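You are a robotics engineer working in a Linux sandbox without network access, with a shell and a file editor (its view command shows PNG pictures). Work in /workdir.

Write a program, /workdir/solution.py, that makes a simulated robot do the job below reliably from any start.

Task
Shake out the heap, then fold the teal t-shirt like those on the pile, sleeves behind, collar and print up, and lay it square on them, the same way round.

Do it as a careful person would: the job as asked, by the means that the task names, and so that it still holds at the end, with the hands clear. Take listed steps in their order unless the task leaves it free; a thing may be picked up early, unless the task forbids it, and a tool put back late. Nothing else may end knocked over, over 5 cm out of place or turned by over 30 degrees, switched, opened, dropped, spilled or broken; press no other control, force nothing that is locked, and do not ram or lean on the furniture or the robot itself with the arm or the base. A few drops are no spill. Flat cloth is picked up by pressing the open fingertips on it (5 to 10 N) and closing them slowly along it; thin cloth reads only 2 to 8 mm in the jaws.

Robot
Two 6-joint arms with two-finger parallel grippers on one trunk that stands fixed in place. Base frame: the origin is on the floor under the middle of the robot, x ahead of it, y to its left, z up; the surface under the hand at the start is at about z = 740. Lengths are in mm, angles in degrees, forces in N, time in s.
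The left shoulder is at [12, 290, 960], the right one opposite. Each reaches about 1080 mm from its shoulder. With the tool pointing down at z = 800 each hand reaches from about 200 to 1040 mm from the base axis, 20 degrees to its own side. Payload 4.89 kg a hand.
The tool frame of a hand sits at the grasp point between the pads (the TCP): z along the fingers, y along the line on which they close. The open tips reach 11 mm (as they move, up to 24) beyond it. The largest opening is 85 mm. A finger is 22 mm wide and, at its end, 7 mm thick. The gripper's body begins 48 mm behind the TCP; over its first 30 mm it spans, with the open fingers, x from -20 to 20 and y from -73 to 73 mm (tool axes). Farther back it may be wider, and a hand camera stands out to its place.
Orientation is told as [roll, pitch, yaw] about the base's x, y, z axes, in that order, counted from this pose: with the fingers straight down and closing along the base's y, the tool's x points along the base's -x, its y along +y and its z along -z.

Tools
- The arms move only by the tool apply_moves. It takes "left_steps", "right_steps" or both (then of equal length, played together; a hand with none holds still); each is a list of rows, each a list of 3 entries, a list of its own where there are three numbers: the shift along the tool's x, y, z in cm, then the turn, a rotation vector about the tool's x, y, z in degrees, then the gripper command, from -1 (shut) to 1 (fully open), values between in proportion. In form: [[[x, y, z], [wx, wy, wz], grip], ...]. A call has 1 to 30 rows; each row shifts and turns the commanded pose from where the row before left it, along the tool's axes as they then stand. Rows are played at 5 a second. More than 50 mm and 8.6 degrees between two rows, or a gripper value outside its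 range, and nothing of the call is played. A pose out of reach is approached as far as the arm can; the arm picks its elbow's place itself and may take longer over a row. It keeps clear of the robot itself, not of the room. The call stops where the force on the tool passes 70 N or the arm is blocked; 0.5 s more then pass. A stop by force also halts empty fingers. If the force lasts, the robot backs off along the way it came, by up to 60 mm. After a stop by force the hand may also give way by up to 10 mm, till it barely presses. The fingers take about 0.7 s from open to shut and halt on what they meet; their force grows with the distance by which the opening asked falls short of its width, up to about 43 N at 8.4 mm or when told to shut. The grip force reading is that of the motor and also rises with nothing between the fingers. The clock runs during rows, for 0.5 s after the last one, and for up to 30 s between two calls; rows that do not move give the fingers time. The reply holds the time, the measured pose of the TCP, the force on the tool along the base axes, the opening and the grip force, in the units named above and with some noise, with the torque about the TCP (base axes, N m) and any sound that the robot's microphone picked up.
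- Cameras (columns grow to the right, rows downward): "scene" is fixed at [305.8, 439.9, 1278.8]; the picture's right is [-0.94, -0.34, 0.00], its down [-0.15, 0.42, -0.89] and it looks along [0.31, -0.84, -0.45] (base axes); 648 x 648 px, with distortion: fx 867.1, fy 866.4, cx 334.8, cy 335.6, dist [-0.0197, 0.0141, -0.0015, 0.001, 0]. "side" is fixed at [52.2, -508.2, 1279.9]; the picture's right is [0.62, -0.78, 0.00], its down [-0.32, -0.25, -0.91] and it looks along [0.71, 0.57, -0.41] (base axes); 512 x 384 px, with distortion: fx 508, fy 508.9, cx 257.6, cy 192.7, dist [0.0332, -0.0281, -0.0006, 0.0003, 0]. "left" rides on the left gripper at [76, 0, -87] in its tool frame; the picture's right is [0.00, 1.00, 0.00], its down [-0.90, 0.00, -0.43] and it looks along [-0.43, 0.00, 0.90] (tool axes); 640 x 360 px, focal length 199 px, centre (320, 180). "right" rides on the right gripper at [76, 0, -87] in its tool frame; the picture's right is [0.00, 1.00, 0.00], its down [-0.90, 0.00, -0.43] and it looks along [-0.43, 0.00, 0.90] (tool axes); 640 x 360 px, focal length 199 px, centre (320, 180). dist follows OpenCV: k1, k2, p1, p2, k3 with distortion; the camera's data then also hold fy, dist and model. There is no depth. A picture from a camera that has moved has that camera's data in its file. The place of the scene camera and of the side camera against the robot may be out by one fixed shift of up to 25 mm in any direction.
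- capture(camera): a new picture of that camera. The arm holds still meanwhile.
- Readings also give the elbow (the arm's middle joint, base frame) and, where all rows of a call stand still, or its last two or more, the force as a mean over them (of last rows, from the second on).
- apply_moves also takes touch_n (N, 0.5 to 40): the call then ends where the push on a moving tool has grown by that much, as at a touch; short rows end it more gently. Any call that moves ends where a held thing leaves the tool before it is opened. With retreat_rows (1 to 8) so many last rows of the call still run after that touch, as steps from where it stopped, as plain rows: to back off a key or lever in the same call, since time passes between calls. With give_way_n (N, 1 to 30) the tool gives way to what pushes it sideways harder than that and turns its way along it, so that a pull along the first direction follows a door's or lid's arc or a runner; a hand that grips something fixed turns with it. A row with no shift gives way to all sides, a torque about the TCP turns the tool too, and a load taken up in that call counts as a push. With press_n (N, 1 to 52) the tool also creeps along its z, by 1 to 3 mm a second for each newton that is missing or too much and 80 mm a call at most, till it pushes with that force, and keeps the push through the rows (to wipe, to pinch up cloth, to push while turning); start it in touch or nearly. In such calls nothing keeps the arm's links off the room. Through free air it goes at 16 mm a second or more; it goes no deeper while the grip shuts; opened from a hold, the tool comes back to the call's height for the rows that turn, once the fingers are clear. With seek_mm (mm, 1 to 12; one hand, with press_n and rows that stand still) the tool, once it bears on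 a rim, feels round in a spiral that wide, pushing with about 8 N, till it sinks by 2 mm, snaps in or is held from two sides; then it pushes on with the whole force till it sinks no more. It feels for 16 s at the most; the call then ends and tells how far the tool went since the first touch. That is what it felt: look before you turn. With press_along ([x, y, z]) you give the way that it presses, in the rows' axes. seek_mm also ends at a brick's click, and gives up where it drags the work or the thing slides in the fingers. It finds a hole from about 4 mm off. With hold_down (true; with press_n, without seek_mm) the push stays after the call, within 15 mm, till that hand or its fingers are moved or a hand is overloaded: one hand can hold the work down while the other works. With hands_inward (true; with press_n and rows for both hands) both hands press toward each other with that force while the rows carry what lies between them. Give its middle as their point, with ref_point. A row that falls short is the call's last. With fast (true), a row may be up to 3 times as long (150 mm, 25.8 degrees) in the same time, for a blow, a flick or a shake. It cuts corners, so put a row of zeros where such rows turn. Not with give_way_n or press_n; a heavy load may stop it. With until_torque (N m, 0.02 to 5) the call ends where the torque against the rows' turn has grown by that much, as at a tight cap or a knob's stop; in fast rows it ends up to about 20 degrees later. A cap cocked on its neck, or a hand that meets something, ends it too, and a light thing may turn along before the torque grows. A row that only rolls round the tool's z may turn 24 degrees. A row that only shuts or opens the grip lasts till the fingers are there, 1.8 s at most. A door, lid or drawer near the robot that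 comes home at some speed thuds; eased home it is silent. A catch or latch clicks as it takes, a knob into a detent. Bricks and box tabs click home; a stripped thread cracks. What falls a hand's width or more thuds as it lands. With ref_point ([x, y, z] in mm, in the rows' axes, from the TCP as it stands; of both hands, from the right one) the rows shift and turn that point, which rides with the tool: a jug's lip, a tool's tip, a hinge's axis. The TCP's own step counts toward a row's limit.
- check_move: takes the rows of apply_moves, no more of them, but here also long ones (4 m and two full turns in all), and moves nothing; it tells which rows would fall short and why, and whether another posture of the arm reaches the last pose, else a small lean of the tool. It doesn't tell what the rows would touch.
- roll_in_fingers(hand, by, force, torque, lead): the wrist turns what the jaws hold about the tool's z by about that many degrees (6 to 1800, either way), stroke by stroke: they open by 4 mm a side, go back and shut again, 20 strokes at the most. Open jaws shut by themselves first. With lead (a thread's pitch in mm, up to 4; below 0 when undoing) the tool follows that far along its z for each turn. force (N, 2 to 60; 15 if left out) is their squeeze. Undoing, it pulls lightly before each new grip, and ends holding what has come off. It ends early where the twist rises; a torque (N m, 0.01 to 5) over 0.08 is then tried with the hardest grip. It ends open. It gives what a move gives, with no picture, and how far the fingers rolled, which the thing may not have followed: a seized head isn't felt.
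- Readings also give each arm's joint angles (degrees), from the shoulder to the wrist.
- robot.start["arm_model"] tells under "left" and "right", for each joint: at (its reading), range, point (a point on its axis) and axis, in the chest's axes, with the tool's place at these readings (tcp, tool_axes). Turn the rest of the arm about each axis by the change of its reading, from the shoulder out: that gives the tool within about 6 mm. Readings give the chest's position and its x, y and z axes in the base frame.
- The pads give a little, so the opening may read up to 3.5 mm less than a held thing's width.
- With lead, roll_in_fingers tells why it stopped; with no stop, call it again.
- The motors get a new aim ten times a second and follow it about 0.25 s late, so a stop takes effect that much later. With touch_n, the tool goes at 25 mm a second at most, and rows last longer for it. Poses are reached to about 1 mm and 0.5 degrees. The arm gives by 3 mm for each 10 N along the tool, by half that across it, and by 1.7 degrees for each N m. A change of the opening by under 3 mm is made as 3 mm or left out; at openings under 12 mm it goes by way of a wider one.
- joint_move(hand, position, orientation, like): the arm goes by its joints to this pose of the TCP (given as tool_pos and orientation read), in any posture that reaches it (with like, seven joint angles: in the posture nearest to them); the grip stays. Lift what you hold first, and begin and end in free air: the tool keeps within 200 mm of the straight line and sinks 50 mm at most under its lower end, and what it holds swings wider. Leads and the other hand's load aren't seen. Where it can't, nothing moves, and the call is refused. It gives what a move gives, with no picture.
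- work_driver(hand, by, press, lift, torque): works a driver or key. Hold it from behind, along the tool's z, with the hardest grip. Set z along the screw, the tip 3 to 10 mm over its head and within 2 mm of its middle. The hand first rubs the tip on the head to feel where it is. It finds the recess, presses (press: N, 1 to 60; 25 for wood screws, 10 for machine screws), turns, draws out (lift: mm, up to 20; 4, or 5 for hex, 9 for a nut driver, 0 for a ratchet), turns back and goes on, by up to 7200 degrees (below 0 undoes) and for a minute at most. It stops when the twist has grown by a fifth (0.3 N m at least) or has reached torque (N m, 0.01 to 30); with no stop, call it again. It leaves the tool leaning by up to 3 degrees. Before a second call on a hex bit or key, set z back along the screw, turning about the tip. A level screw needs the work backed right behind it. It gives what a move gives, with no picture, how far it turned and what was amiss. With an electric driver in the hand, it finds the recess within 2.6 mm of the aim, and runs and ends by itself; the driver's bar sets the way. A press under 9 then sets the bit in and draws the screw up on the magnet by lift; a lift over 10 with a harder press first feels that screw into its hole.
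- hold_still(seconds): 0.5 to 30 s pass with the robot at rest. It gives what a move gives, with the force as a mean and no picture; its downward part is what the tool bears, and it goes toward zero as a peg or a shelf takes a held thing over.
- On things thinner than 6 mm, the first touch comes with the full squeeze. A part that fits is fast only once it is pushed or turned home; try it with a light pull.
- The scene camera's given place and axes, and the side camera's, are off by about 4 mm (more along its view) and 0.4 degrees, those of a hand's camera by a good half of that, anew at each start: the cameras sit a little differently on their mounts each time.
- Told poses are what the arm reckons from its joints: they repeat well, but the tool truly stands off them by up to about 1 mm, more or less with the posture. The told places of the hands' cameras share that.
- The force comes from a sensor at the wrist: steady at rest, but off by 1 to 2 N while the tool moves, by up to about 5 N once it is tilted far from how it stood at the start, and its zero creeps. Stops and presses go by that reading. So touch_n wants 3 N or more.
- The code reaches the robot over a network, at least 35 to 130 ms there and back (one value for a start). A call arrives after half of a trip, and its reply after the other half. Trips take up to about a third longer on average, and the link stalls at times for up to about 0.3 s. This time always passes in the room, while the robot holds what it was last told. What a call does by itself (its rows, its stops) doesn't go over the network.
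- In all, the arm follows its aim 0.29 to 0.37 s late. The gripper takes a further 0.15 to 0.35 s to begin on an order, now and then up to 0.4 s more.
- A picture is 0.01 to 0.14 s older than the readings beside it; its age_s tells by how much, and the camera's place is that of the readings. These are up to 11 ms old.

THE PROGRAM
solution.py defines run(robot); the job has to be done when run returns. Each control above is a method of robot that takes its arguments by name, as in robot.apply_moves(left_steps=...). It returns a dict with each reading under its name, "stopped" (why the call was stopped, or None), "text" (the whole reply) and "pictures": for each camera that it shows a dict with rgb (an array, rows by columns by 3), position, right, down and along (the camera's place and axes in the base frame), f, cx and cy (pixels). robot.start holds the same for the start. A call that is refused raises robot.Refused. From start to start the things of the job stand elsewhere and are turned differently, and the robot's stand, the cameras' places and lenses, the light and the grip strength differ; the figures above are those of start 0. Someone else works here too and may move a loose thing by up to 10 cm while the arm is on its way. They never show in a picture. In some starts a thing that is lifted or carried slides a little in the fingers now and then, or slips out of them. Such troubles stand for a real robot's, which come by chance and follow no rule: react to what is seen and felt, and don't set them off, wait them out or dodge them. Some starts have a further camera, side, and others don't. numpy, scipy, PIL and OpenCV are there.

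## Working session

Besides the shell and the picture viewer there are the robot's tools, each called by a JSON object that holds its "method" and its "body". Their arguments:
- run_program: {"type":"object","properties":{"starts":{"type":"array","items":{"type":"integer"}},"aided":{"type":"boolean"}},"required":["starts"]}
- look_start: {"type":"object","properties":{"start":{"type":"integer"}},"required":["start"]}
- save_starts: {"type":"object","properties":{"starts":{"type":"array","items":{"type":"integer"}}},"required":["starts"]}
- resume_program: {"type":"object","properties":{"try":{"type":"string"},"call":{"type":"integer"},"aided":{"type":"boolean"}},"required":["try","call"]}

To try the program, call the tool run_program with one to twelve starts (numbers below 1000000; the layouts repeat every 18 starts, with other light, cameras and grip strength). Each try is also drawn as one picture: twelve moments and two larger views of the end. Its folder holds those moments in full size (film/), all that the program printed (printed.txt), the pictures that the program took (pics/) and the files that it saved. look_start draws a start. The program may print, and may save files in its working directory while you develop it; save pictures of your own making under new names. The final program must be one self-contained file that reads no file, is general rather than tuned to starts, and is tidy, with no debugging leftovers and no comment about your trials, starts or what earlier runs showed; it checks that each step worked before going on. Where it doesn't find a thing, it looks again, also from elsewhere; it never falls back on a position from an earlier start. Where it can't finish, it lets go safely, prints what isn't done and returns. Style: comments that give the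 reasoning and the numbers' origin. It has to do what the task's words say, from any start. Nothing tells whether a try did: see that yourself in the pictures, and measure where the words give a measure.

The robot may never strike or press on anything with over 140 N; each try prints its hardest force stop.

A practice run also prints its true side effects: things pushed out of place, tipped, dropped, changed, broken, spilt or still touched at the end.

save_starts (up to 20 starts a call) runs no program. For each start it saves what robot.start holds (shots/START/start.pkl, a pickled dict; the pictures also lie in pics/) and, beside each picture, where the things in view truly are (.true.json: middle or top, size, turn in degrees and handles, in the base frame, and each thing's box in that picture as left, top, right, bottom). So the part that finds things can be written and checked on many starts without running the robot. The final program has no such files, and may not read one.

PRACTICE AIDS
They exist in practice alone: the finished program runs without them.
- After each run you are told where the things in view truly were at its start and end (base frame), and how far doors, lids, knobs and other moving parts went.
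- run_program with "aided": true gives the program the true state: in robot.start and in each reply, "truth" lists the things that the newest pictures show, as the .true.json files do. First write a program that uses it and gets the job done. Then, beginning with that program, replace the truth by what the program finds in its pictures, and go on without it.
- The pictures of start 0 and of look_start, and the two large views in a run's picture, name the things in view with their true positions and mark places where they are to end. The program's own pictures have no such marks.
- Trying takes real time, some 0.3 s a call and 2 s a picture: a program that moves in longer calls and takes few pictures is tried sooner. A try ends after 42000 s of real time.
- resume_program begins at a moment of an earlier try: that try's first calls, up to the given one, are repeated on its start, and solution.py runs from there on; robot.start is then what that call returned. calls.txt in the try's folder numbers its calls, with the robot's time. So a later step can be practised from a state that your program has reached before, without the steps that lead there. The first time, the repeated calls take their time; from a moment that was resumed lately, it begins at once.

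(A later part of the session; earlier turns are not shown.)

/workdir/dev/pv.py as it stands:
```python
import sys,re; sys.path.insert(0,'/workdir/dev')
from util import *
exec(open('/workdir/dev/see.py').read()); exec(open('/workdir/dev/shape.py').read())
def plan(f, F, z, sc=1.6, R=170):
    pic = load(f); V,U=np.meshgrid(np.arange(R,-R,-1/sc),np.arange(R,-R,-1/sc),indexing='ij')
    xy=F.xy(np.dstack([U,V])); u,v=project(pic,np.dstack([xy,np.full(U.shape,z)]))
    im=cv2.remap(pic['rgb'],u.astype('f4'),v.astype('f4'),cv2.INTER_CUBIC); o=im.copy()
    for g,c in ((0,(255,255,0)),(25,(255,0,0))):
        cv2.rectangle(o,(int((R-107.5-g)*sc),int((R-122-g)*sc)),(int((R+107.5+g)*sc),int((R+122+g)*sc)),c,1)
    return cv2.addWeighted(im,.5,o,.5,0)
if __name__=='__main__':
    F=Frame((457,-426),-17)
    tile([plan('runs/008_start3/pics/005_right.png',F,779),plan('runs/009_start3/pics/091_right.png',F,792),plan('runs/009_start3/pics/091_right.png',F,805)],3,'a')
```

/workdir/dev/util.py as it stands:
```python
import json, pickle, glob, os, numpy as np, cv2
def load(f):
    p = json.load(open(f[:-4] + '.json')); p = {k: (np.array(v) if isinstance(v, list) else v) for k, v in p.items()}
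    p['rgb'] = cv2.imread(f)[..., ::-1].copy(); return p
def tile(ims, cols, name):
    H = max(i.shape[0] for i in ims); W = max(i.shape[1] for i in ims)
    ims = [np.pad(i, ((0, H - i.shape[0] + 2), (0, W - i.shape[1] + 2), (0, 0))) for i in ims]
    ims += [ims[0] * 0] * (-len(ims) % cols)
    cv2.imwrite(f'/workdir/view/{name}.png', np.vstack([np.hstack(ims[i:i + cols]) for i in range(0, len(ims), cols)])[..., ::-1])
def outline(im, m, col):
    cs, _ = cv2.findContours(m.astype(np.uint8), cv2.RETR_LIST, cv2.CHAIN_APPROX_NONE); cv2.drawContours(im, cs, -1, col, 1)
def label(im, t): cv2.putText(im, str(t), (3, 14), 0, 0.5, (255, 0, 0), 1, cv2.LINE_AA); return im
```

{"method": "run_program", "body": {"starts": [162,163,165,167,168,171,172,173,174,175,178,179]}}

```text
start 162: the program ran to its end; ended at 159 s after 80 calls; force stops 0; side effects: none; picture: runs/030_start162/film.png
truly, at the start (base frame, mm): teal t-shirt middle [637.0, -92.0, 775.0], its own corners (two of the hem, then the upper outer ends) [[684.0, -138.0, 741.0], [620.0, -110.0, 741.0], [603.0, 9.0, 741.0], [662.0, -54.0, 741.0]], the middle of its top edge [651.0, -69.0, 816.0], 17% lying open; folded teal t-shirt middle [505.0, -430.0, 771.0], turned -80.0 degrees; folded teal t-shirt middle [517.0, -418.0, 750.0], turned -83.0 degrees
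truly, at the end (base frame, mm): teal t-shirt middle [498.0, -429.0, 796.0], its own corners (two of the hem, then the upper outer ends) [[596.0, -356.0, 789.0], [605.0, -469.0, 785.0], [539.0, -478.0, 801.0], [519.0, -387.0, 797.0]], the middle of its top edge [620.0, -407.0, 782.0], 28% lying open; folded teal t-shirt middle [505.0, -430.0, 771.0], turned -80.0 degrees; folded teal t-shirt middle [517.0, -418.0, 750.0], turned -83.0 degrees
Done: the shirt lies folded on the pile.

start 163: the program ran to its end; ended at 623 s after 292 calls; force stops 0; side effects: none; picture: runs/030_start163/film.png
truly, at the start (base frame, mm): teal t-shirt middle [505.0, 48.0, 775.0], its own corners (two of the hem, then the upper outer ends) [[516.0, -16.0, 741.0], [481.0, 44.0, 741.0], [536.0, 150.0, 741.0], [547.0, 64.0, 741.0]], the middle of its top edge [529.0, 60.0, 816.0], 17% lying open; folded teal t-shirt middle [428.0, -237.0, 771.0], turned -68.0 degrees; folded teal t-shirt middle [437.0, -227.0, 750.0], turned -71.0 degrees
truly, at the end (base frame, mm): teal t-shirt middle [425.0, -238.0, 796.0], its own corners (two of the hem, then the upper outer ends) [[505.0, -145.0, 790.0], [535.0, -250.0, 790.0], [486.0, -220.0, 802.0], [445.0, -170.0, 791.0]], the middle of its top edge [541.0, -189.0, 777.0], 27% lying open; folded teal t-shirt middle [428.0, -237.0, 771.0], turned -68.0 degrees; folded teal t-shirt middle [437.0, -227.0, 750.0], turned -71.0 degrees
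Mishap: the shirt does not lie neatly on the pile.
Done: the shirt lies folded on the pile.

start 165: the program ran to its end; ended at 156 s after 80 calls; force stops 0; side effects: none; picture: runs/030_start165/film.png
truly, at the start (base frame, mm): teal t-shirt middle [527.0, -72.0, 775.0], its own corners (two of the hem, then the upper outer ends) [[565.0, -124.0, 741.0], [507.0, -86.0, 741.0], [512.0, 34.0, 741.0], [558.0, -39.0, 741.0]], the middle of its top edge [544.0, -51.0, 816.0], 17% lying open; folded teal t-shirt middle [457.0, -426.0, 771.0], turned -107.0 degrees; folded teal t-shirt middle [467.0, -426.0, 750.0], turned -110.0 degrees
truly, at the end (base frame, mm): teal t-shirt middle [459.0, -425.0, 795.0], its own corners (two of the hem, then the upper outer ends) [[561.0, -428.0, 791.0], [524.0, -519.0, 786.0], [472.0, -515.0, 803.0], [505.0, -376.0, 797.0]], the middle of its top edge [580.0, -455.0, 771.0], 28% lying open; folded teal t-shirt middle [457.0, -426.0, 771.0], turned -107.0 degrees; folded teal t-shirt middle [467.0, -426.0, 750.0], turned -110.0 degrees
Done: the shirt lies folded on the pile.

start 167: the program ran to its end; ended at 1222 s after 564 calls; force stops 0; side effects: none; picture: runs/030_start167/film.png
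truly, at the start (base frame, mm): teal t-shirt middle [670.0, 117.0, 775.0], its own corners (two of the hem, then the upper outer ends) [[703.0, 61.0, 741.0], [649.0, 104.0, 741.0], [665.0, 223.0, 741.0], [705.0, 147.0, 741.0]], the middle of its top edge [689.0, 136.0, 816.0], 17% lying open; folded teal t-shirt middle [617.0, -282.0, 771.0], turned -91.0 degrees; folded teal t-shirt middle [625.0, -280.0, 750.0], turned -94.0 degrees
truly, at the end (base frame, mm): teal t-shirt middle [605.0, -284.0, 797.0], its own corners (two of the hem, then the upper outer ends) [[714.0, -220.0, 789.0], [711.0, -327.0, 790.0], [554.0, -368.0, 791.0], [665.0, -283.0, 786.0]], the middle of its top edge [725.0, -318.0, 785.0], 27% lying open; folded teal t-shirt middle [616.0, -282.0, 771.0], turned -91.0 degrees; folded teal t-shirt middle [625.0, -280.0, 750.0], turned -94.0 degrees
Mishap: the shirt does not lie neatly on the pile.
Mishap: the shirt does not come to lie flat.
Done: the shirt lies folded on the pile.

start 168: the program ran to its end; ended at 154 s after 80 calls; force stops 0; side effects: none; picture: runs/030_start168/film.png
truly, at the start (base frame, mm): teal t-shirt middle [664.0, 0.0, 775.0], its own corners (two of the hem, then the upper outer ends) [[681.0, -63.0, 741.0], [640.0, -6.0, 741.0], [685.0, 104.0, 741.0], [704.0, 20.0, 741.0]], the middle of its top edge [687.0, 14.0, 816.0], 17% lying open; folded teal t-shirt middle [499.0, -291.0, 771.0], turned -90.0 degrees; folded teal t-shirt middle [508.0, -287.0, 750.0], turned -92.0 degrees
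truly, at the end (base frame, mm): teal t-shirt middle [489.0, -288.0, 795.0], its own corners (two of the hem, then the upper outer ends) [[592.0, -250.0, 799.0], [596.0, -345.0, 788.0], [519.0, -319.0, 791.0], [485.0, -243.0, 802.0]], the middle of its top edge [615.0, -273.0, 783.0], 27% lying open; folded teal t-shirt middle [499.0, -291.0, 771.0], turned -90.0 degrees; folded teal t-shirt middle [508.0, -287.0, 750.0], turned -92.0 degrees
Done: the shirt lies folded on the pile.

start 171: the program ran to its end; ended at 155 s after 80 calls; force stops 0; side effects: none; picture: runs/030_start171/film.png
truly, at the start (base frame, mm): teal t-shirt middle [534.0, 88.0, 775.0], its own corners (two of the hem, then the upper outer ends) [[580.0, 43.0, 741.0], [517.0, 71.0, 741.0], [501.0, 190.0, 741.0], [559.0, 126.0, 741.0]], the middle of its top edge [547.0, 112.0, 816.0], 17% lying open; folded teal t-shirt middle [478.0, -337.0, 771.0], turned -73.0 degrees; folded teal t-shirt middle [487.0, -324.0, 750.0], turned -76.0 degrees
truly, at the end (base frame, mm): teal t-shirt middle [478.0, -338.0, 798.0], its own corners (two of the hem, then the upper outer ends) [[550.0, -239.0, 792.0], [570.0, -378.0, 786.0], [518.0, -378.0, 791.0], [501.0, -274.0, 810.0]], the middle of its top edge [596.0, -315.0, 781.0], 27% lying open; folded teal t-shirt middle [478.0, -337.0, 771.0], turned -73.0 degrees; folded teal t-shirt middle [487.0, -324.0, 750.0], turned -76.0 degrees
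Done: the shirt lies folded on the pile.

start 172: the program ran to its end; ended at 176 s after 90 calls; force stops 0; side effects: none; picture: runs/030_start172/film.png
truly, at the start (base frame, mm): teal t-shirt middle [585.0, 129.0, 775.0], its own corners (two of the hem, then the upper outer ends) [[629.0, 81.0, 741.0], [567.0, 112.0, 741.0], [556.0, 231.0, 741.0], [611.0, 165.0, 741.0]], the middle of its top edge [599.0, 152.0, 816.0], 17% lying open; folded teal t-shirt middle [499.0, -312.0, 771.0], turned -87.0 degrees; folded teal t-shirt middle [510.0, -305.0, 750.0], turned -89.0 degrees
truly, at the end (base frame, mm): teal t-shirt middle [498.0, -311.0, 794.0], its own corners (two of the hem, then the upper outer ends) [[614.0, -265.0, 788.0], [615.0, -347.0, 792.0], [532.0, -350.0, 790.0], [537.0, -243.0, 797.0]], the middle of its top edge [618.0, -303.0, 790.0], 27% lying open; folded teal t-shirt middle [499.0, -312.0, 771.0], turned -87.0 degrees; folded teal t-shirt middle [510.0, -305.0, 750.0], turned -89.0 degrees
Done: the shirt lies folded on the pile.

start 173: the program ran to its end; ended at 164 s after 80 calls; force stops 0; side effects: none; picture: runs/030_start173/film.png
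truly, at the start (base frame, mm): teal t-shirt middle [569.0, -56.0, 775.0], its own corners (two of the hem, then the upper outer ends) [[600.0, -113.0, 741.0], [547.0, -67.0, 741.0], [566.0, 51.0, 741.0], [604.0, -27.0, 741.0]], the middle of its top edge [589.0, -37.0, 816.0], 17% lying open; folded teal t-shirt middle [478.0, -450.0, 771.0], turned -84.0 degrees; folded teal t-shirt middle [490.0, -441.0, 750.0], turned -87.0 degrees
truly, at the end (base frame, mm): teal t-shirt middle [478.0, -446.0, 797.0], its own corners (two of the hem, then the upper outer ends) [[580.0, -400.0, 789.0], [573.0, -508.0, 787.0], [517.0, -507.0, 804.0], [502.0, -370.0, 798.0]], the middle of its top edge [594.0, -426.0, 780.0], 26% lying open; folded teal t-shirt middle [478.0, -450.0, 771.0], turned -84.0 degrees; folded teal t-shirt middle [490.0, -441.0, 750.0], turned -87.0 degrees
Done: the shirt lies folded on the pile.

start 174: the program ran to its end; ended at 161 s after 80 calls; force stops 0; side effects: none; picture: runs/030_start174/film.png
truly, at the start (base frame, mm): teal t-shirt middle [601.0, -35.0, 775.0], its own corners (two of the hem, then the upper outer ends) [[618.0, -98.0, 741.0], [578.0, -41.0, 741.0], [625.0, 69.0, 741.0], [642.0, -16.0, 741.0]], the middle of its top edge [625.0, -22.0, 816.0], 17% lying open; folded teal t-shirt middle [563.0, -320.0, 771.0], turned -93.0 degrees; folded teal t-shirt middle [572.0, -320.0, 750.0], turned -96.0 degrees
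truly, at the end (base frame, mm): teal t-shirt middle [550.0, -316.0, 796.0], its own corners (two of the hem, then the upper outer ends) [[658.0, -285.0, 795.0], [659.0, -375.0, 788.0], [584.0, -374.0, 800.0], [556.0, -275.0, 790.0]], the middle of its top edge [673.0, -313.0, 783.0], 26% lying open; folded teal t-shirt middle [563.0, -320.0, 771.0], turned -93.0 degrees; folded teal t-shirt middle [572.0, -320.0, 750.0], turned -96.0 degrees
Done: the shirt lies folded on the pile.

start 175: the program ran to its end; ended at 164 s after 80 calls; force stops 0; side effects: none; picture: runs/030_start175/film.png
truly, at the start (base frame, mm): teal t-shirt middle [658.0, 4.0, 775.0], its own corners (two of the hem, then the upper outer ends) [[688.0, -54.0, 741.0], [636.0, -7.0, 741.0], [657.0, 110.0, 741.0], [693.0, 32.0, 741.0]], the middle of its top edge [678.0, 23.0, 816.0], 17% lying open; folded teal t-shirt middle [570.0, -289.0, 771.0], turned -74.0 degrees; folded teal t-shirt middle [579.0, -276.0, 750.0], turned -77.0 degrees
truly, at the end (base frame, mm): teal t-shirt middle [564.0, -289.0, 797.0], its own corners (two of the hem, then the upper outer ends) [[655.0, -229.0, 787.0], [682.0, -324.0, 784.0], [613.0, -332.0, 809.0], [582.0, -256.0, 797.0]], the middle of its top edge [676.0, -244.0, 783.0], 27% lying open; folded teal t-shirt middle [570.0, -289.0, 771.0], turned -74.0 degrees; folded teal t-shirt middle [579.0, -276.0, 750.0], turned -77.0 degrees
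Done: the shirt lies folded on the pile.

start 178: the program ran to its end; ended at 152 s after 80 calls; force stops 0; side effects: none; picture: runs/030_start178/film.png
truly, at the start (base frame, mm): teal t-shirt middle [605.0, 70.0, 775.0], its own corners (two of the hem, then the upper outer ends) [[610.0, 5.0, 741.0], [580.0, 68.0, 741.0], [646.0, 168.0, 741.0], [649.0, 82.0, 741.0]], the middle of its top edge [630.0, 79.0, 816.0], 17% lying open; folded teal t-shirt middle [565.0, -291.0, 771.0], turned -60.0 degrees; folded teal t-shirt middle [571.0, -283.0, 750.0], turned -63.0 degrees
truly, at the end (base frame, mm): teal t-shirt middle [561.0, -292.0, 796.0], its own corners (two of the hem, then the upper outer ends) [[622.0, -187.0, 786.0], [685.0, -303.0, 788.0], [597.0, -323.0, 793.0], [547.0, -254.0, 797.0]], the middle of its top edge [666.0, -225.0, 781.0], 27% lying open; folded teal t-shirt middle [565.0, -291.0, 771.0], turned -60.0 degrees; folded teal t-shirt middle [571.0, -283.0, 750.0], turned -63.0 degrees
Done: the shirt lies folded on the pile.

start 179: the program ran to its end; ended at 1307 s after 603 calls; force stops 0; side effects: none; picture: runs/030_start179/film.png
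truly, at the start (base frame, mm): teal t-shirt middle [731.0, 17.0, 775.0], its own corners (two of the hem, then the upper outer ends) [[744.0, -47.0, 741.0], [707.0, 13.0, 741.0], [761.0, 119.0, 741.0], [773.0, 34.0, 741.0]], the middle of its top edge [755.0, 29.0, 816.0], 17% lying open; folded teal t-shirt middle [666.0, -290.0, 771.0], turned -82.0 degrees; folded teal t-shirt middle [678.0, -279.0, 750.0], turned -85.0 degrees
truly, at the end (base frame, mm): teal t-shirt middle [668.0, -286.0, 794.0], its own corners (two of the hem, then the upper outer ends) [[771.0, -246.0, 791.0], [789.0, -314.0, 786.0], [726.0, -315.0, 791.0], [707.0, -235.0, 791.0]], the middle of its top edge [787.0, -272.0, 785.0], 27% lying open; folded teal t-shirt middle [666.0, -290.0, 771.0], turned -82.0 degrees; folded teal t-shirt middle [678.0, -279.0, 750.0], turned -85.0 degrees
Mishap: the shirt does not lie neatly on the pile.
Mishap: the shirt does not lie neatly on the pile.
Mishap: the shirt does not come to lie flat.
Mishap: the shirt does not lie neatly on the pile.
Not done: the shirt does not lie neatly folded on the pile.
```

```bash
cd /workdir; cat dev/fin.py dev/fl.py dev/st2.py; python3 dev/fl.py runs/030_*; python3 dev/fin.py 4 runs/030_*
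```

```text
import sys,re; sys.path.insert(0,'/workdir/dev')
from pv import *
# fin.py cols dirs: the last right-hand picture of each try, as a plan of the pile
def pileframe(d):
    pics=[f for f in sorted(glob.glob(d+'/pics/*right.png')) if not os.path.basename(f).startswith('000')]
    p=find_pile(View([load(pics[1])],PILE_Z),None); return Frame(p.origin,p.angle+1.5),pics
def ortho(f,F,z,half=165,px=1.2):
    p=load(f); t=np.arange(half,-half,-1/px); v,u=np.meshgrid(t,t,indexing='ij'); xy=F.xy(np.stack([u,v],-1))
    c,r=project(p,np.dstack([xy,np.full(u.shape,z)])); im=cv2.remap(p['rgb'],c.astype('f4'),r.astype('f4'),cv2.INTER_CUBIC)
    return (im*(135/np.percentile(im[100:-100,100:-100,1],50))).clip(0,255).astype('u1')
def boxed(im,half=165,px=1.2):
    for su in (1,-1):
        for sv in (1,-1): cv2.drawMarker(im,(int((half+su*107)*px),int((half+sv*120)*px)),(255,0,0),cv2.MARKER_CROSS,10,1)
    return im
if __name__=='__main__':
    ims=[]
    for d in sys.argv[2:]:
        F,pics=pileframe(d); ims.append(label(boxed(ortho(pics[-1],F,795)),d[14:]))
    tile(ims,int(sys.argv[1]),'a')
from fin import *
HALF = np.array([107.0, 118.0])
def cloth_on(f,F,z):
    v=View([load(f)],z); return v,ndimage.binary_propagation(filled(F.xy(FOLDED.corners))&v.cloth,mask=v.cloth)
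def lays(d):
    F,pics=pileframe(d); out=[]; over=[]
    for f in pics:
        p=json.load(open(f[:-4]+'.json')); n=int(os.path.basename(f)[:3])
        if np.linalg.norm(p['position'][:2]-F.origin)<160 and 1100<p['position'][2]<1230 and p['along'][2]<-.9 and abs(p['right'][1])>.99: over.append((n,f,p['position'][2]))
    bare=None
    for i,(n,f,z) in enumerate(over):
        if n<12 or z<1160: continue
        v,c=cloth_on(f,F,PILE_Z+20)
        if area(c)<41000: bare=c; continue
        if bare is None: continue
        extra=[g for m,g,zz in over[i+1:i+3] if zz<1160]
        out.append((n,f,v,c,bare,extra))
    return F,out
if __name__=='__main__':
  for d in sys.argv[1:]:
    pile,L=lays(d)
    var=re.sub(r"[{}':,]","",open(d+'/log.txt').readline().strip())[7:70] if os.path.exists(d+'/log.txt') else ''
    for n,f,view,cloth,bare,extra in L:
        g=view.gears()
        if not g: print(d[5:],n,'no gear'); continue
        gear=g[0]; off,outside=pile.uv(gear)-(0,95-HALF[1]),pile.uv(GRID[cloth&~grow(bare,3)])
        shift=max(*abs(off),(abs(outside)-HALF).max(initial=0)); so=(abs(outside-off)-HALF).max(initial=0)
        cr=view.creasing(filled(Frame(gear,pile.angle).xy([(85,-60),(85,65),(-85,65),(-85,-60)])))
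        uv=pile.uv(GRID[cloth]); s=''
        if len(extra)==2:
            R=[pile.uv(GRID[cloth_on(e,pile,788)[1]]) for e in extra]; s=f'true u {R[1][:,0].max():.0f} {R[0][:,0].min():.0f} w {R[1][:,0].max()-R[0][:,0].min():.0f}'
        print(d[5:],n,f"off {off.round()} shift {shift/25:.2f} out {so/15:.2f} crease {cr/.032:.2f} | u {uv[:,0].max():.0f} {uv[:,0].min():.0f} v {uv[:,1].max():.0f} {uv[:,1].min():.0f} size {np.ptp(uv,axis=0).round()}",s,var)
from fl import *
ims=[]
for d in sys.argv[2:]:
    F,L=lays(d)
    for n,f,*_ in L: ims.append(label(boxed(ortho(f,F,795)),f'{d[14:]} {n}'))
tile(ims,int(sys.argv[1]),'a')
030_start162 103 off [3. 4.] shift 0.17 out 0.40 crease 0.71 | u 111 -103 v 110 -120 size [214. 230.]  
030_start163 102 off [9. 5.] shift 0.35 out 0.22 crease 1.04 | u 113 -98 v 115 -116 size [211. 231.]  
030_start163 115 off [8. 7.] shift 0.82 out 1.88 crease 0.90 | u 122 -127 v 132 -114 size [250. 247.]  
030_start163 339 off [5. 8.] shift 0.33 out 0.61 crease 0.89 | u 103 -109 v 114 -119 size [212. 233.]  
030_start165 102 off [12. 14.] shift 0.57 out 0.89 crease 0.45 | u 109 -103 v 116 -117 size [213. 233.]  
030_start167 158 off [ 3. -4.] shift 0.31 out 0.23 crease 1.42 | u 109 -98 v 107 -126 size [207. 232.]  
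030_start167 168 off [ 5. -2.] shift 0.47 out 0.45 crease 1.05 | u 119 -101 v 114 -118 size [220. 232.]  
030_start167 622 off [-17.  -1.] shift 0.67 out 0.76 crease 0.84 | u 102 -106 v 107 -125 size [208. 231.]  
030_start168 101 off [11.  1.] shift 0.45 out 0.25 crease 0.65 | u 100 -98 v 111 -121 size [198. 232.]  
030_start171 101 off [-4. 12.] shift 0.48 out 0.59 crease 0.68 | u 104 -112 v 116 -115 size [216. 231.]  
030_start172 101 off [ 6. -6.] shift 0.39 out 0.27 crease 1.12 | u 101 -103 v 113 -128 size [204. 241.]  
030_start172 113 off [ 2. -3.] shift 0.14 out 0.42 crease 0.66 | u 105 -107 v 121 -117 size [212. 238.]  
030_start173 102 off [8. 6.] shift 0.31 out 0.04 crease 0.66 | u 105 -96 v 109 -113 size [201. 222.]  
030_start174 102 off [ 5. -6.] shift 0.30 out 0.28 crease 0.72 | u 108 -97 v 116 -126 size [205. 242.]  
030_start175 102 off [6. 1.] shift 0.24 out 0.24 crease 0.65 | u 106 -101 v 114 -121 size [206. 235.]  
030_start178 102 off [5. 6.] shift 0.23 out 0.23 crease 0.73 | u 107 -104 v 114 -116 size [212. 229.]  
030_start179 103 off [-5. -7.] shift 0.28 out 0.11 crease 1.08 | u 101 -114 v 112 -120 size [215. 232.]  
030_start179 114 off [ 2. -3.] shift 0.31 out 0.59 crease 1.11 | u 115 -103 v 124 -112 size [217. 236.]  
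030_start179 306 off [-1. -2.] shift 0.29 out 0.35 crease 1.58 | u 106 -105 v 111 -125 size [211. 236.]  
030_start179 315 off [4. 0.] shift 0.28 out 0.73 crease 1.22 | u 111 -114 v 120 -113 size [225. 234.]  
030_start179 652 off [-5.  1.] shift 0.31 out 0.58 crease 1.33 | u 101 -106 v 107 -126 size [207. 233.]  
030_start179 661 off [ 2. 11.] shift 0.43 out 0.11 crease 1.03 | u 108 -99 v 123 -114 size [208. 237.]  
```

View /workdir/view/a.png

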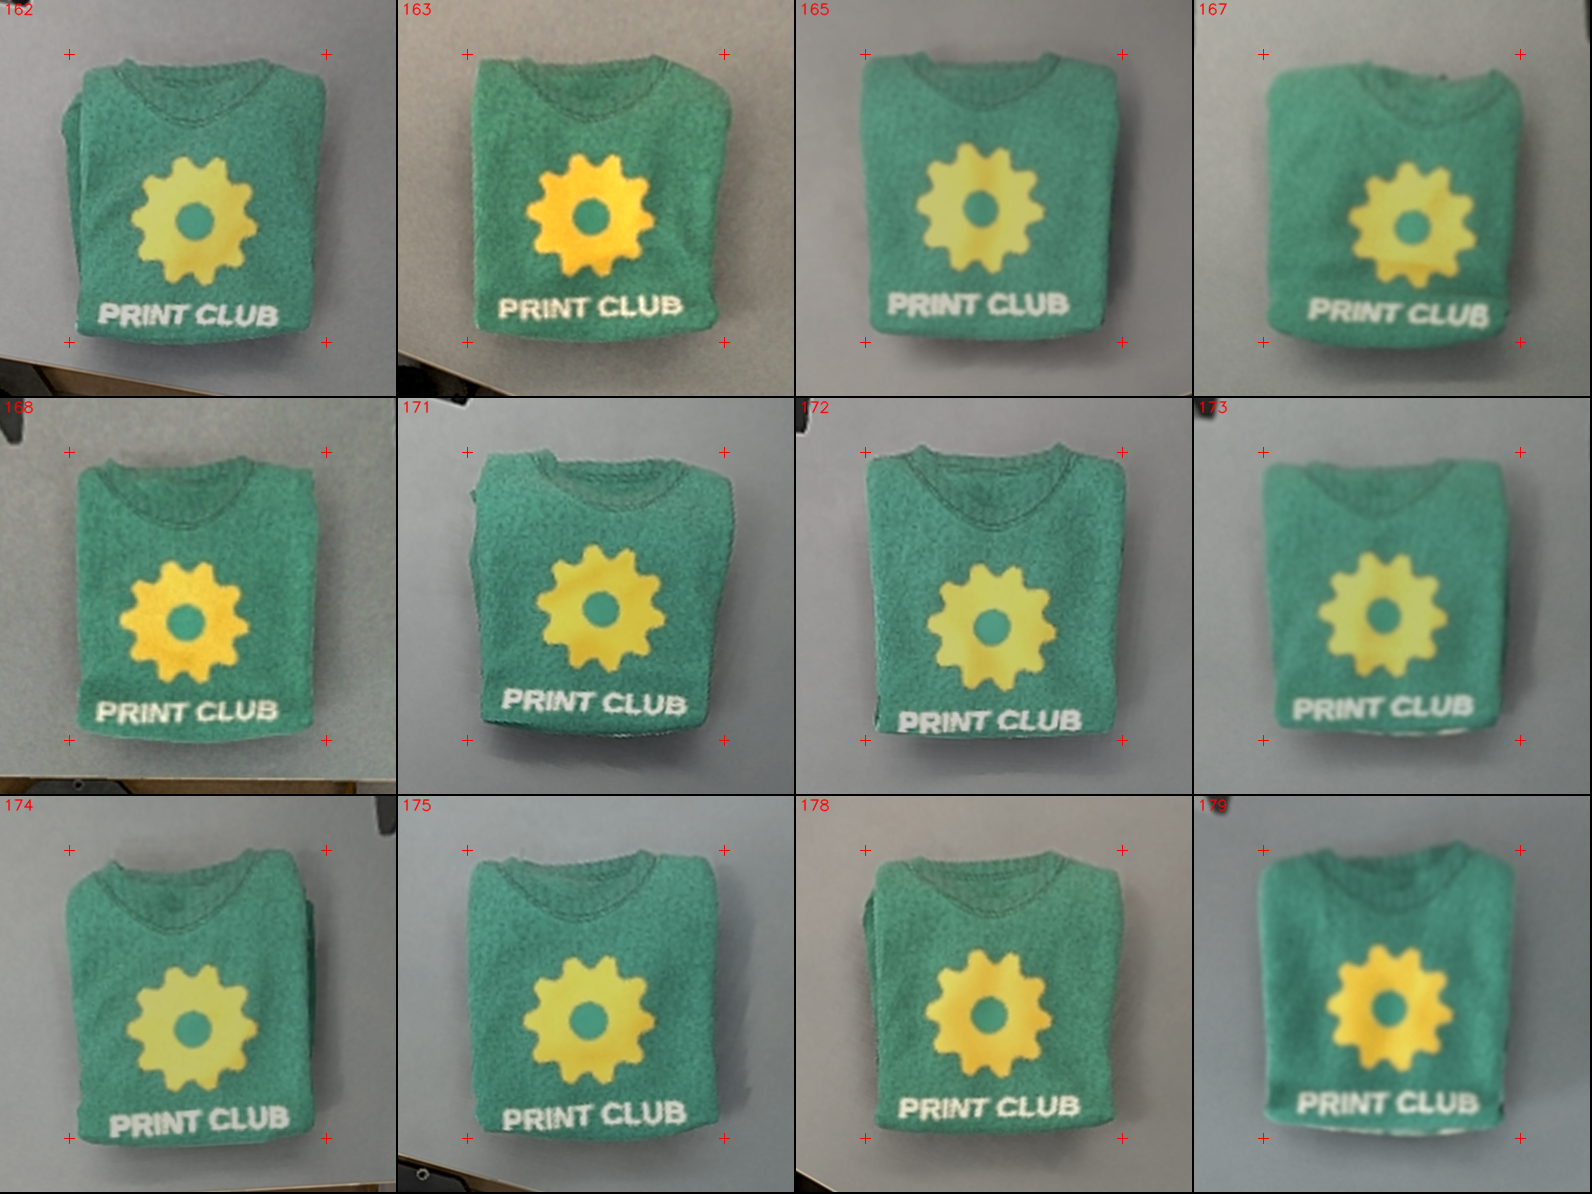

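```bash
cd /workdir; python3 dev/st2.py 4 runs/030_start163 runs/030_start167 runs/030_start172 runs/030_start179
```

```text
(no output)
```

View /workdir/view/a.png

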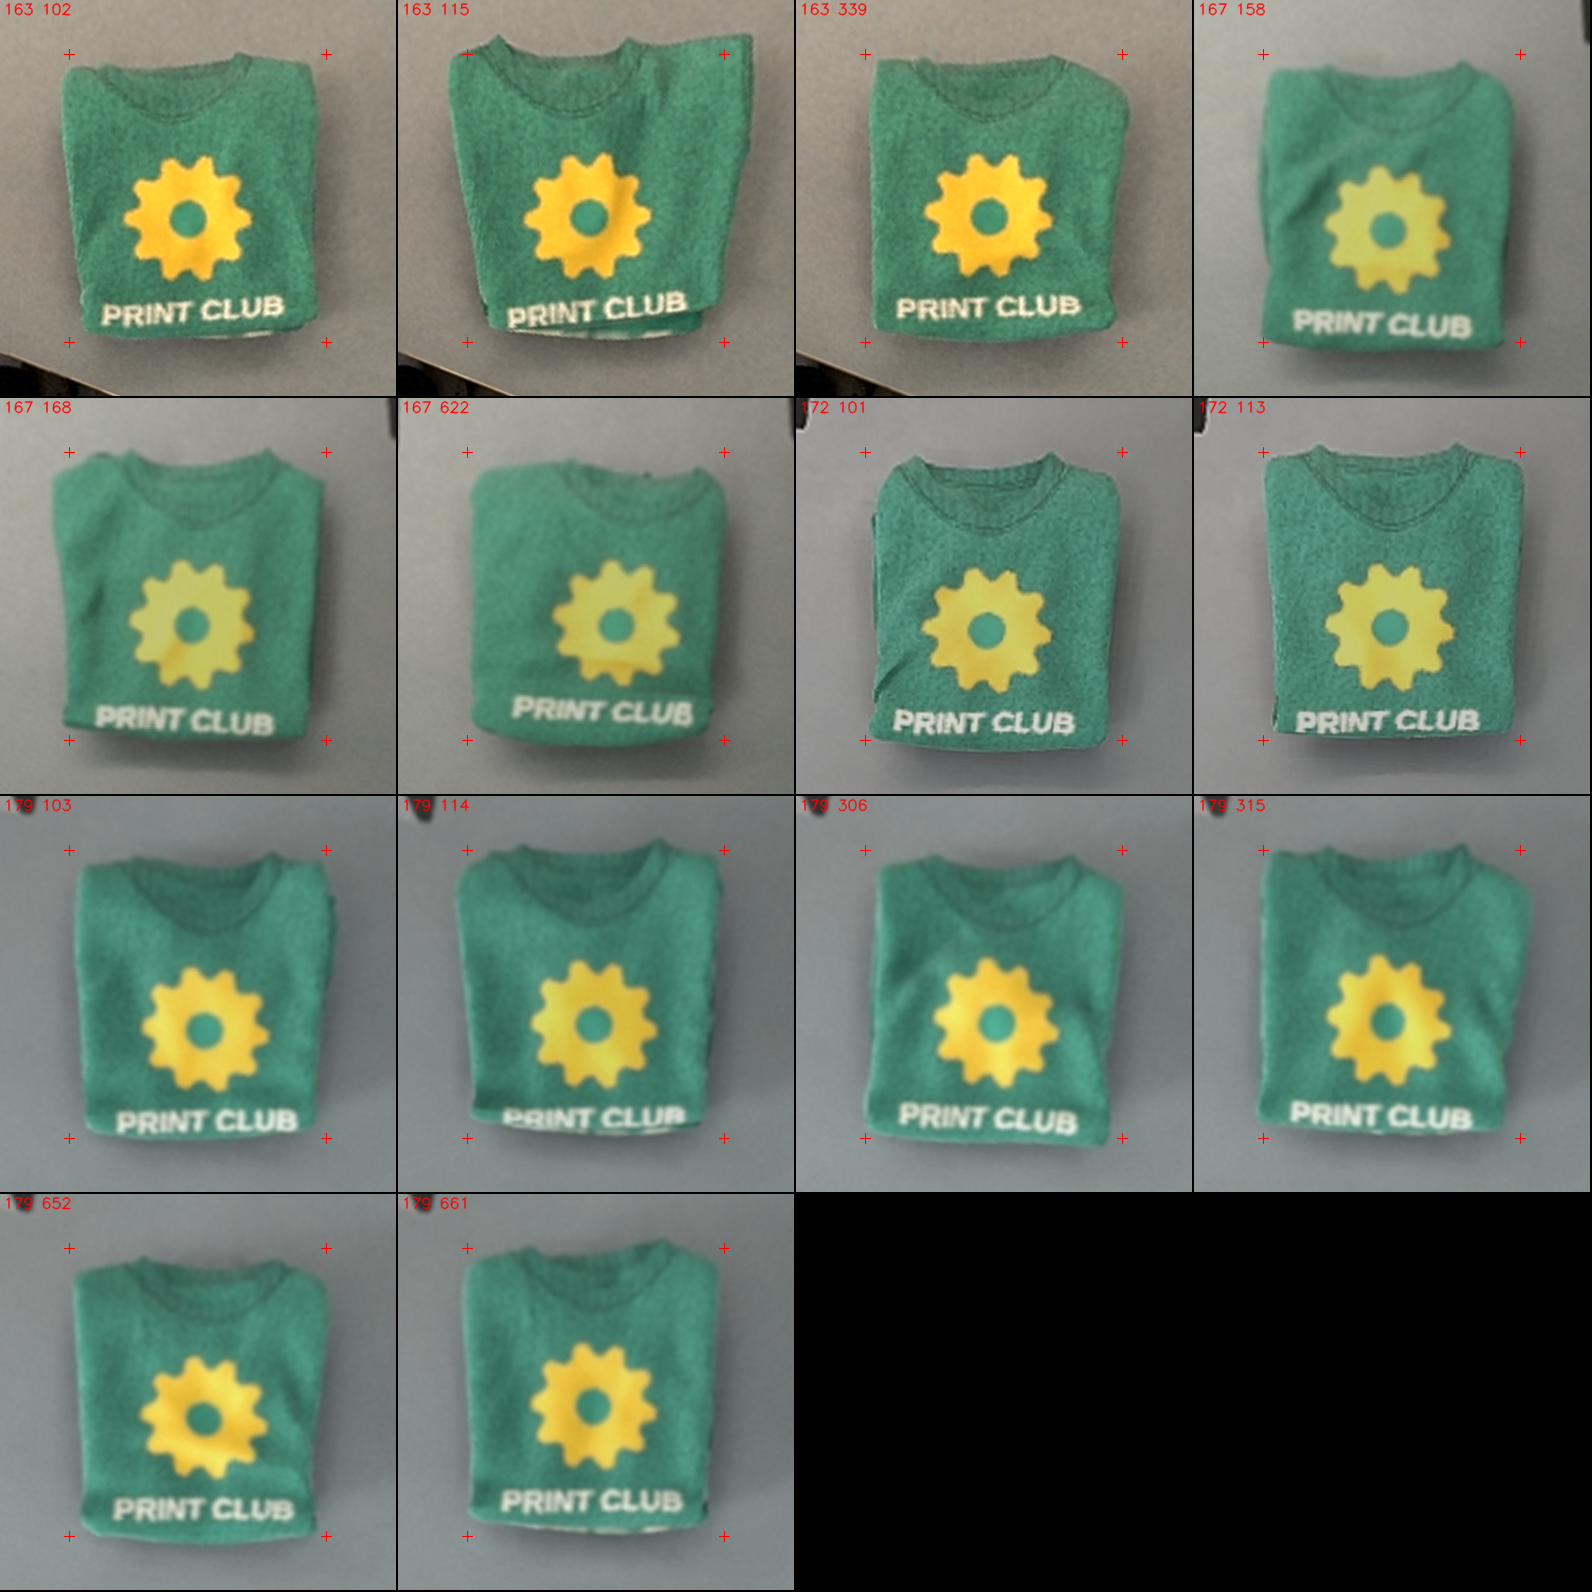

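```bash
cd /workdir; cat dev/sq.py dev/pv.py; ls runs/030_start167/pics | tail -70 | grep png | tr '\n' ' '; python3 dev/sq.py 8 0.6 runs/030_start167:169:630
```

```text
from fin import *
# sq.py cols scale dirs: every look of a try, as plans
ims=[]; sc=float(sys.argv[2])
for d in sys.argv[3:]:
    d,*rng=d.split(':'); lo,hi=map(int,rng) if rng else (6,9999)
    fs=[f for f in sorted(glob.glob(d+'/pics/*.png')) if lo<=int(os.path.basename(f)[:3])<=hi and 'scene' not in f]; F,_=pileframe(d)
    mid=max(F.xy(FOLDED.corners)[:,1].max()+300,0); near=max(365,F.origin[0]-180); i=0
    while i<len(fs):
        n=int(os.path.basename(fs[i])[:3]); k=2 if i+1<len(fs) and int(os.path.basename(fs[i+1])[:3])==n+1 and 'left' in fs[i] else 1
        P=[load(f) for f in fs[i:i+k]]; i+=k
        if k==1 and np.linalg.norm(P[0]['position'][:2]-F.origin)<160: continue
        im=View(P).rgb.clip(0,255).astype('u1'); a=to_cell((near+570,mid+330)).astype(int); b=to_cell((near-50,mid-330)).astype(int)
        ims.append(label(cv2.resize(im[a[1]:b[1],a[0]:b[0]],None,fx=sc,fy=sc,interpolation=cv2.INTER_AREA),f'{d[14:]} {n}'))
tile(ims,int(sys.argv[1]),'a')
import sys,re; sys.path.insert(0,'/workdir/dev')
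from util import *
exec(open('/workdir/dev/see.py').read()); exec(open('/workdir/dev/shape.py').read())
def plan(f, F, z, sc=1.6, R=170):
    pic = load(f); V,U=np.meshgrid(np.arange(R,-R,-1/sc),np.arange(R,-R,-1/sc),indexing='ij')
    xy=F.xy(np.dstack([U,V])); u,v=project(pic,np.dstack([xy,np.full(U.shape,z)]))
    im=cv2.remap(pic['rgb'],u.astype('f4'),v.astype('f4'),cv2.INTER_CUBIC); o=im.copy()
    for g,c in ((0,(255,255,0)),(25,(255,0,0))):
        cv2.rectangle(o,(int((R-107.5-g)*sc),int((R-122-g)*sc)),(int((R+107.5+g)*sc),int((R+122+g)*sc)),c,1)
    return cv2.addWeighted(im,.5,o,.5,0)
if __name__=='__main__':
    F=Frame((457,-426),-17)
    tile([plan('runs/008_start3/pics/005_right.png',F,779),plan('runs/009_start3/pics/091_right.png',F,792),plan('runs/009_start3/pics/091_right.png',F,805)],3,'a')
442_left.png 443_right.png 451_left.png 452_right.png 463_left.png 464_right.png 472_left.png 481_left.png 482_right.png 490_left.png 498_left.png 499_right.png 508_left.png 509_right.png 519_left.png 520_right.png 529_left.png 537_left.png 538_right.png 546_left.png 555_left.png 556_right.png 564_left.png 565_right.png 575_left.png 576_right.png 588_left.png 589_right.png 600_left.png 601_right.png 608_right.png 610_right.png 612_left.png 613_right.png 622_right.png 
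```

View /workdir/view/a.png

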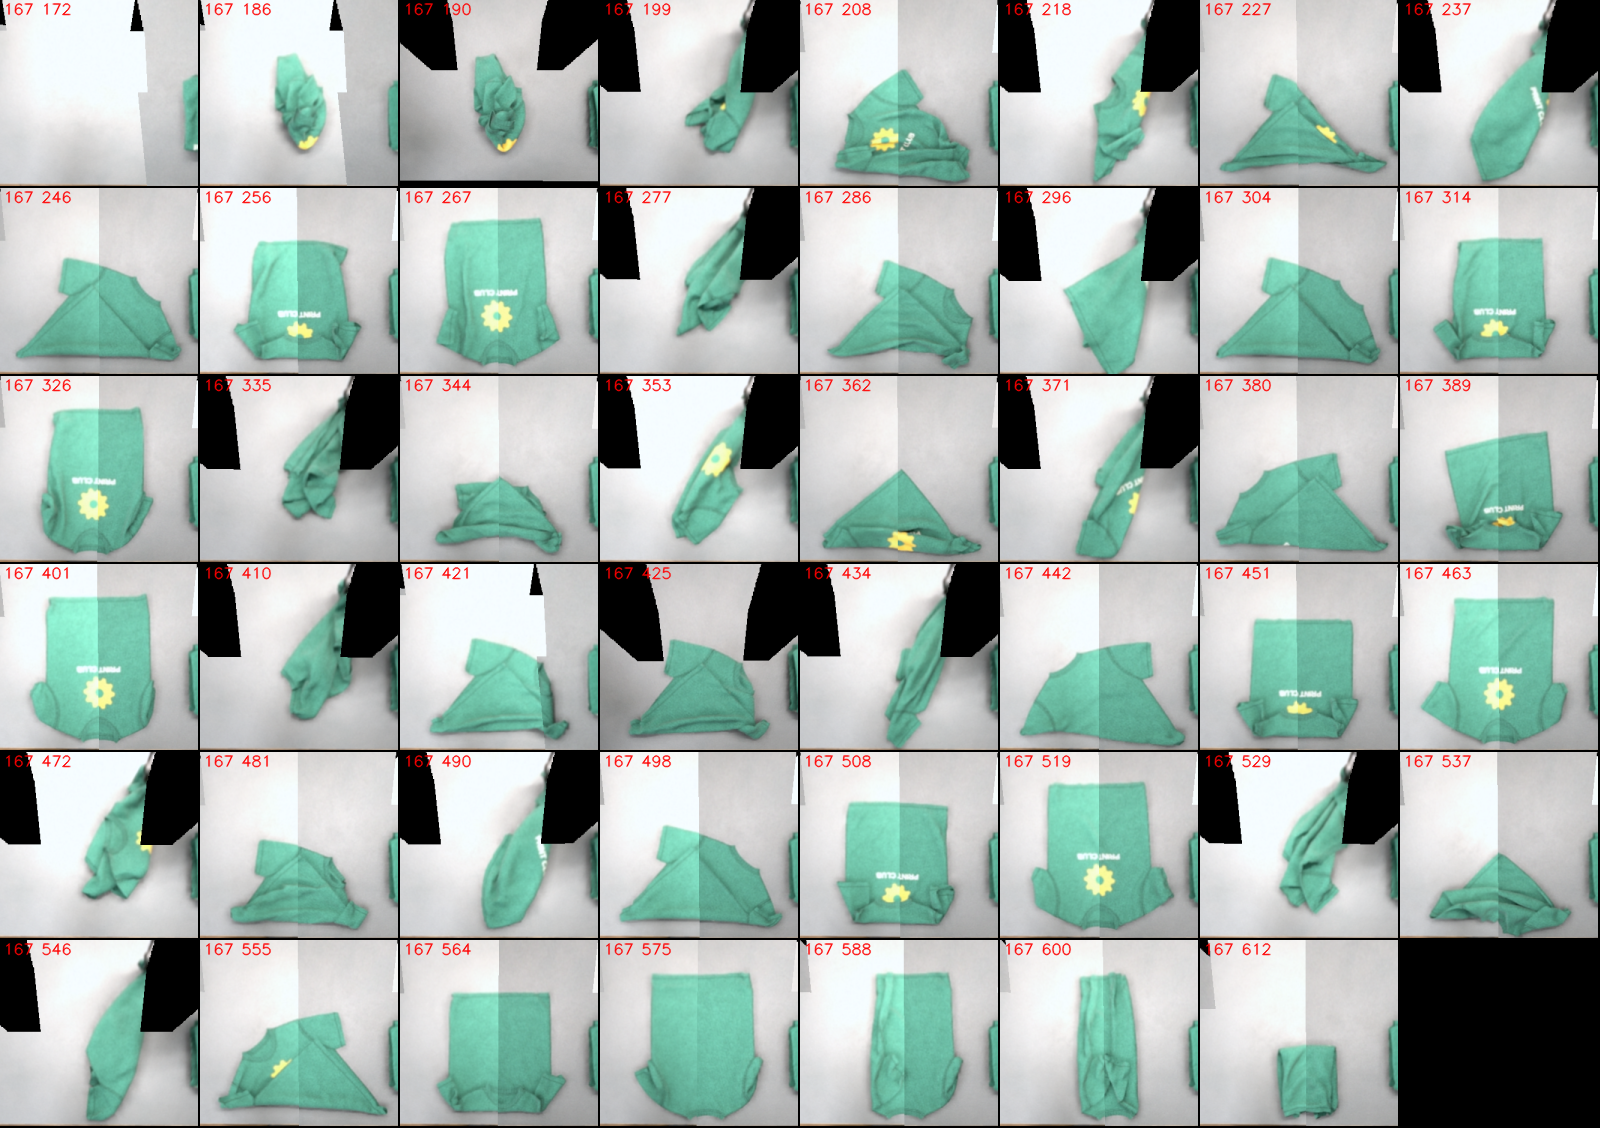

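```bash
cd /workdir; python3 dev/sq.py 10 0.48 runs/030_start167:6:160 runs/030_start163:116:340 runs/030_start179:115:660
```

```text
(no output)
```

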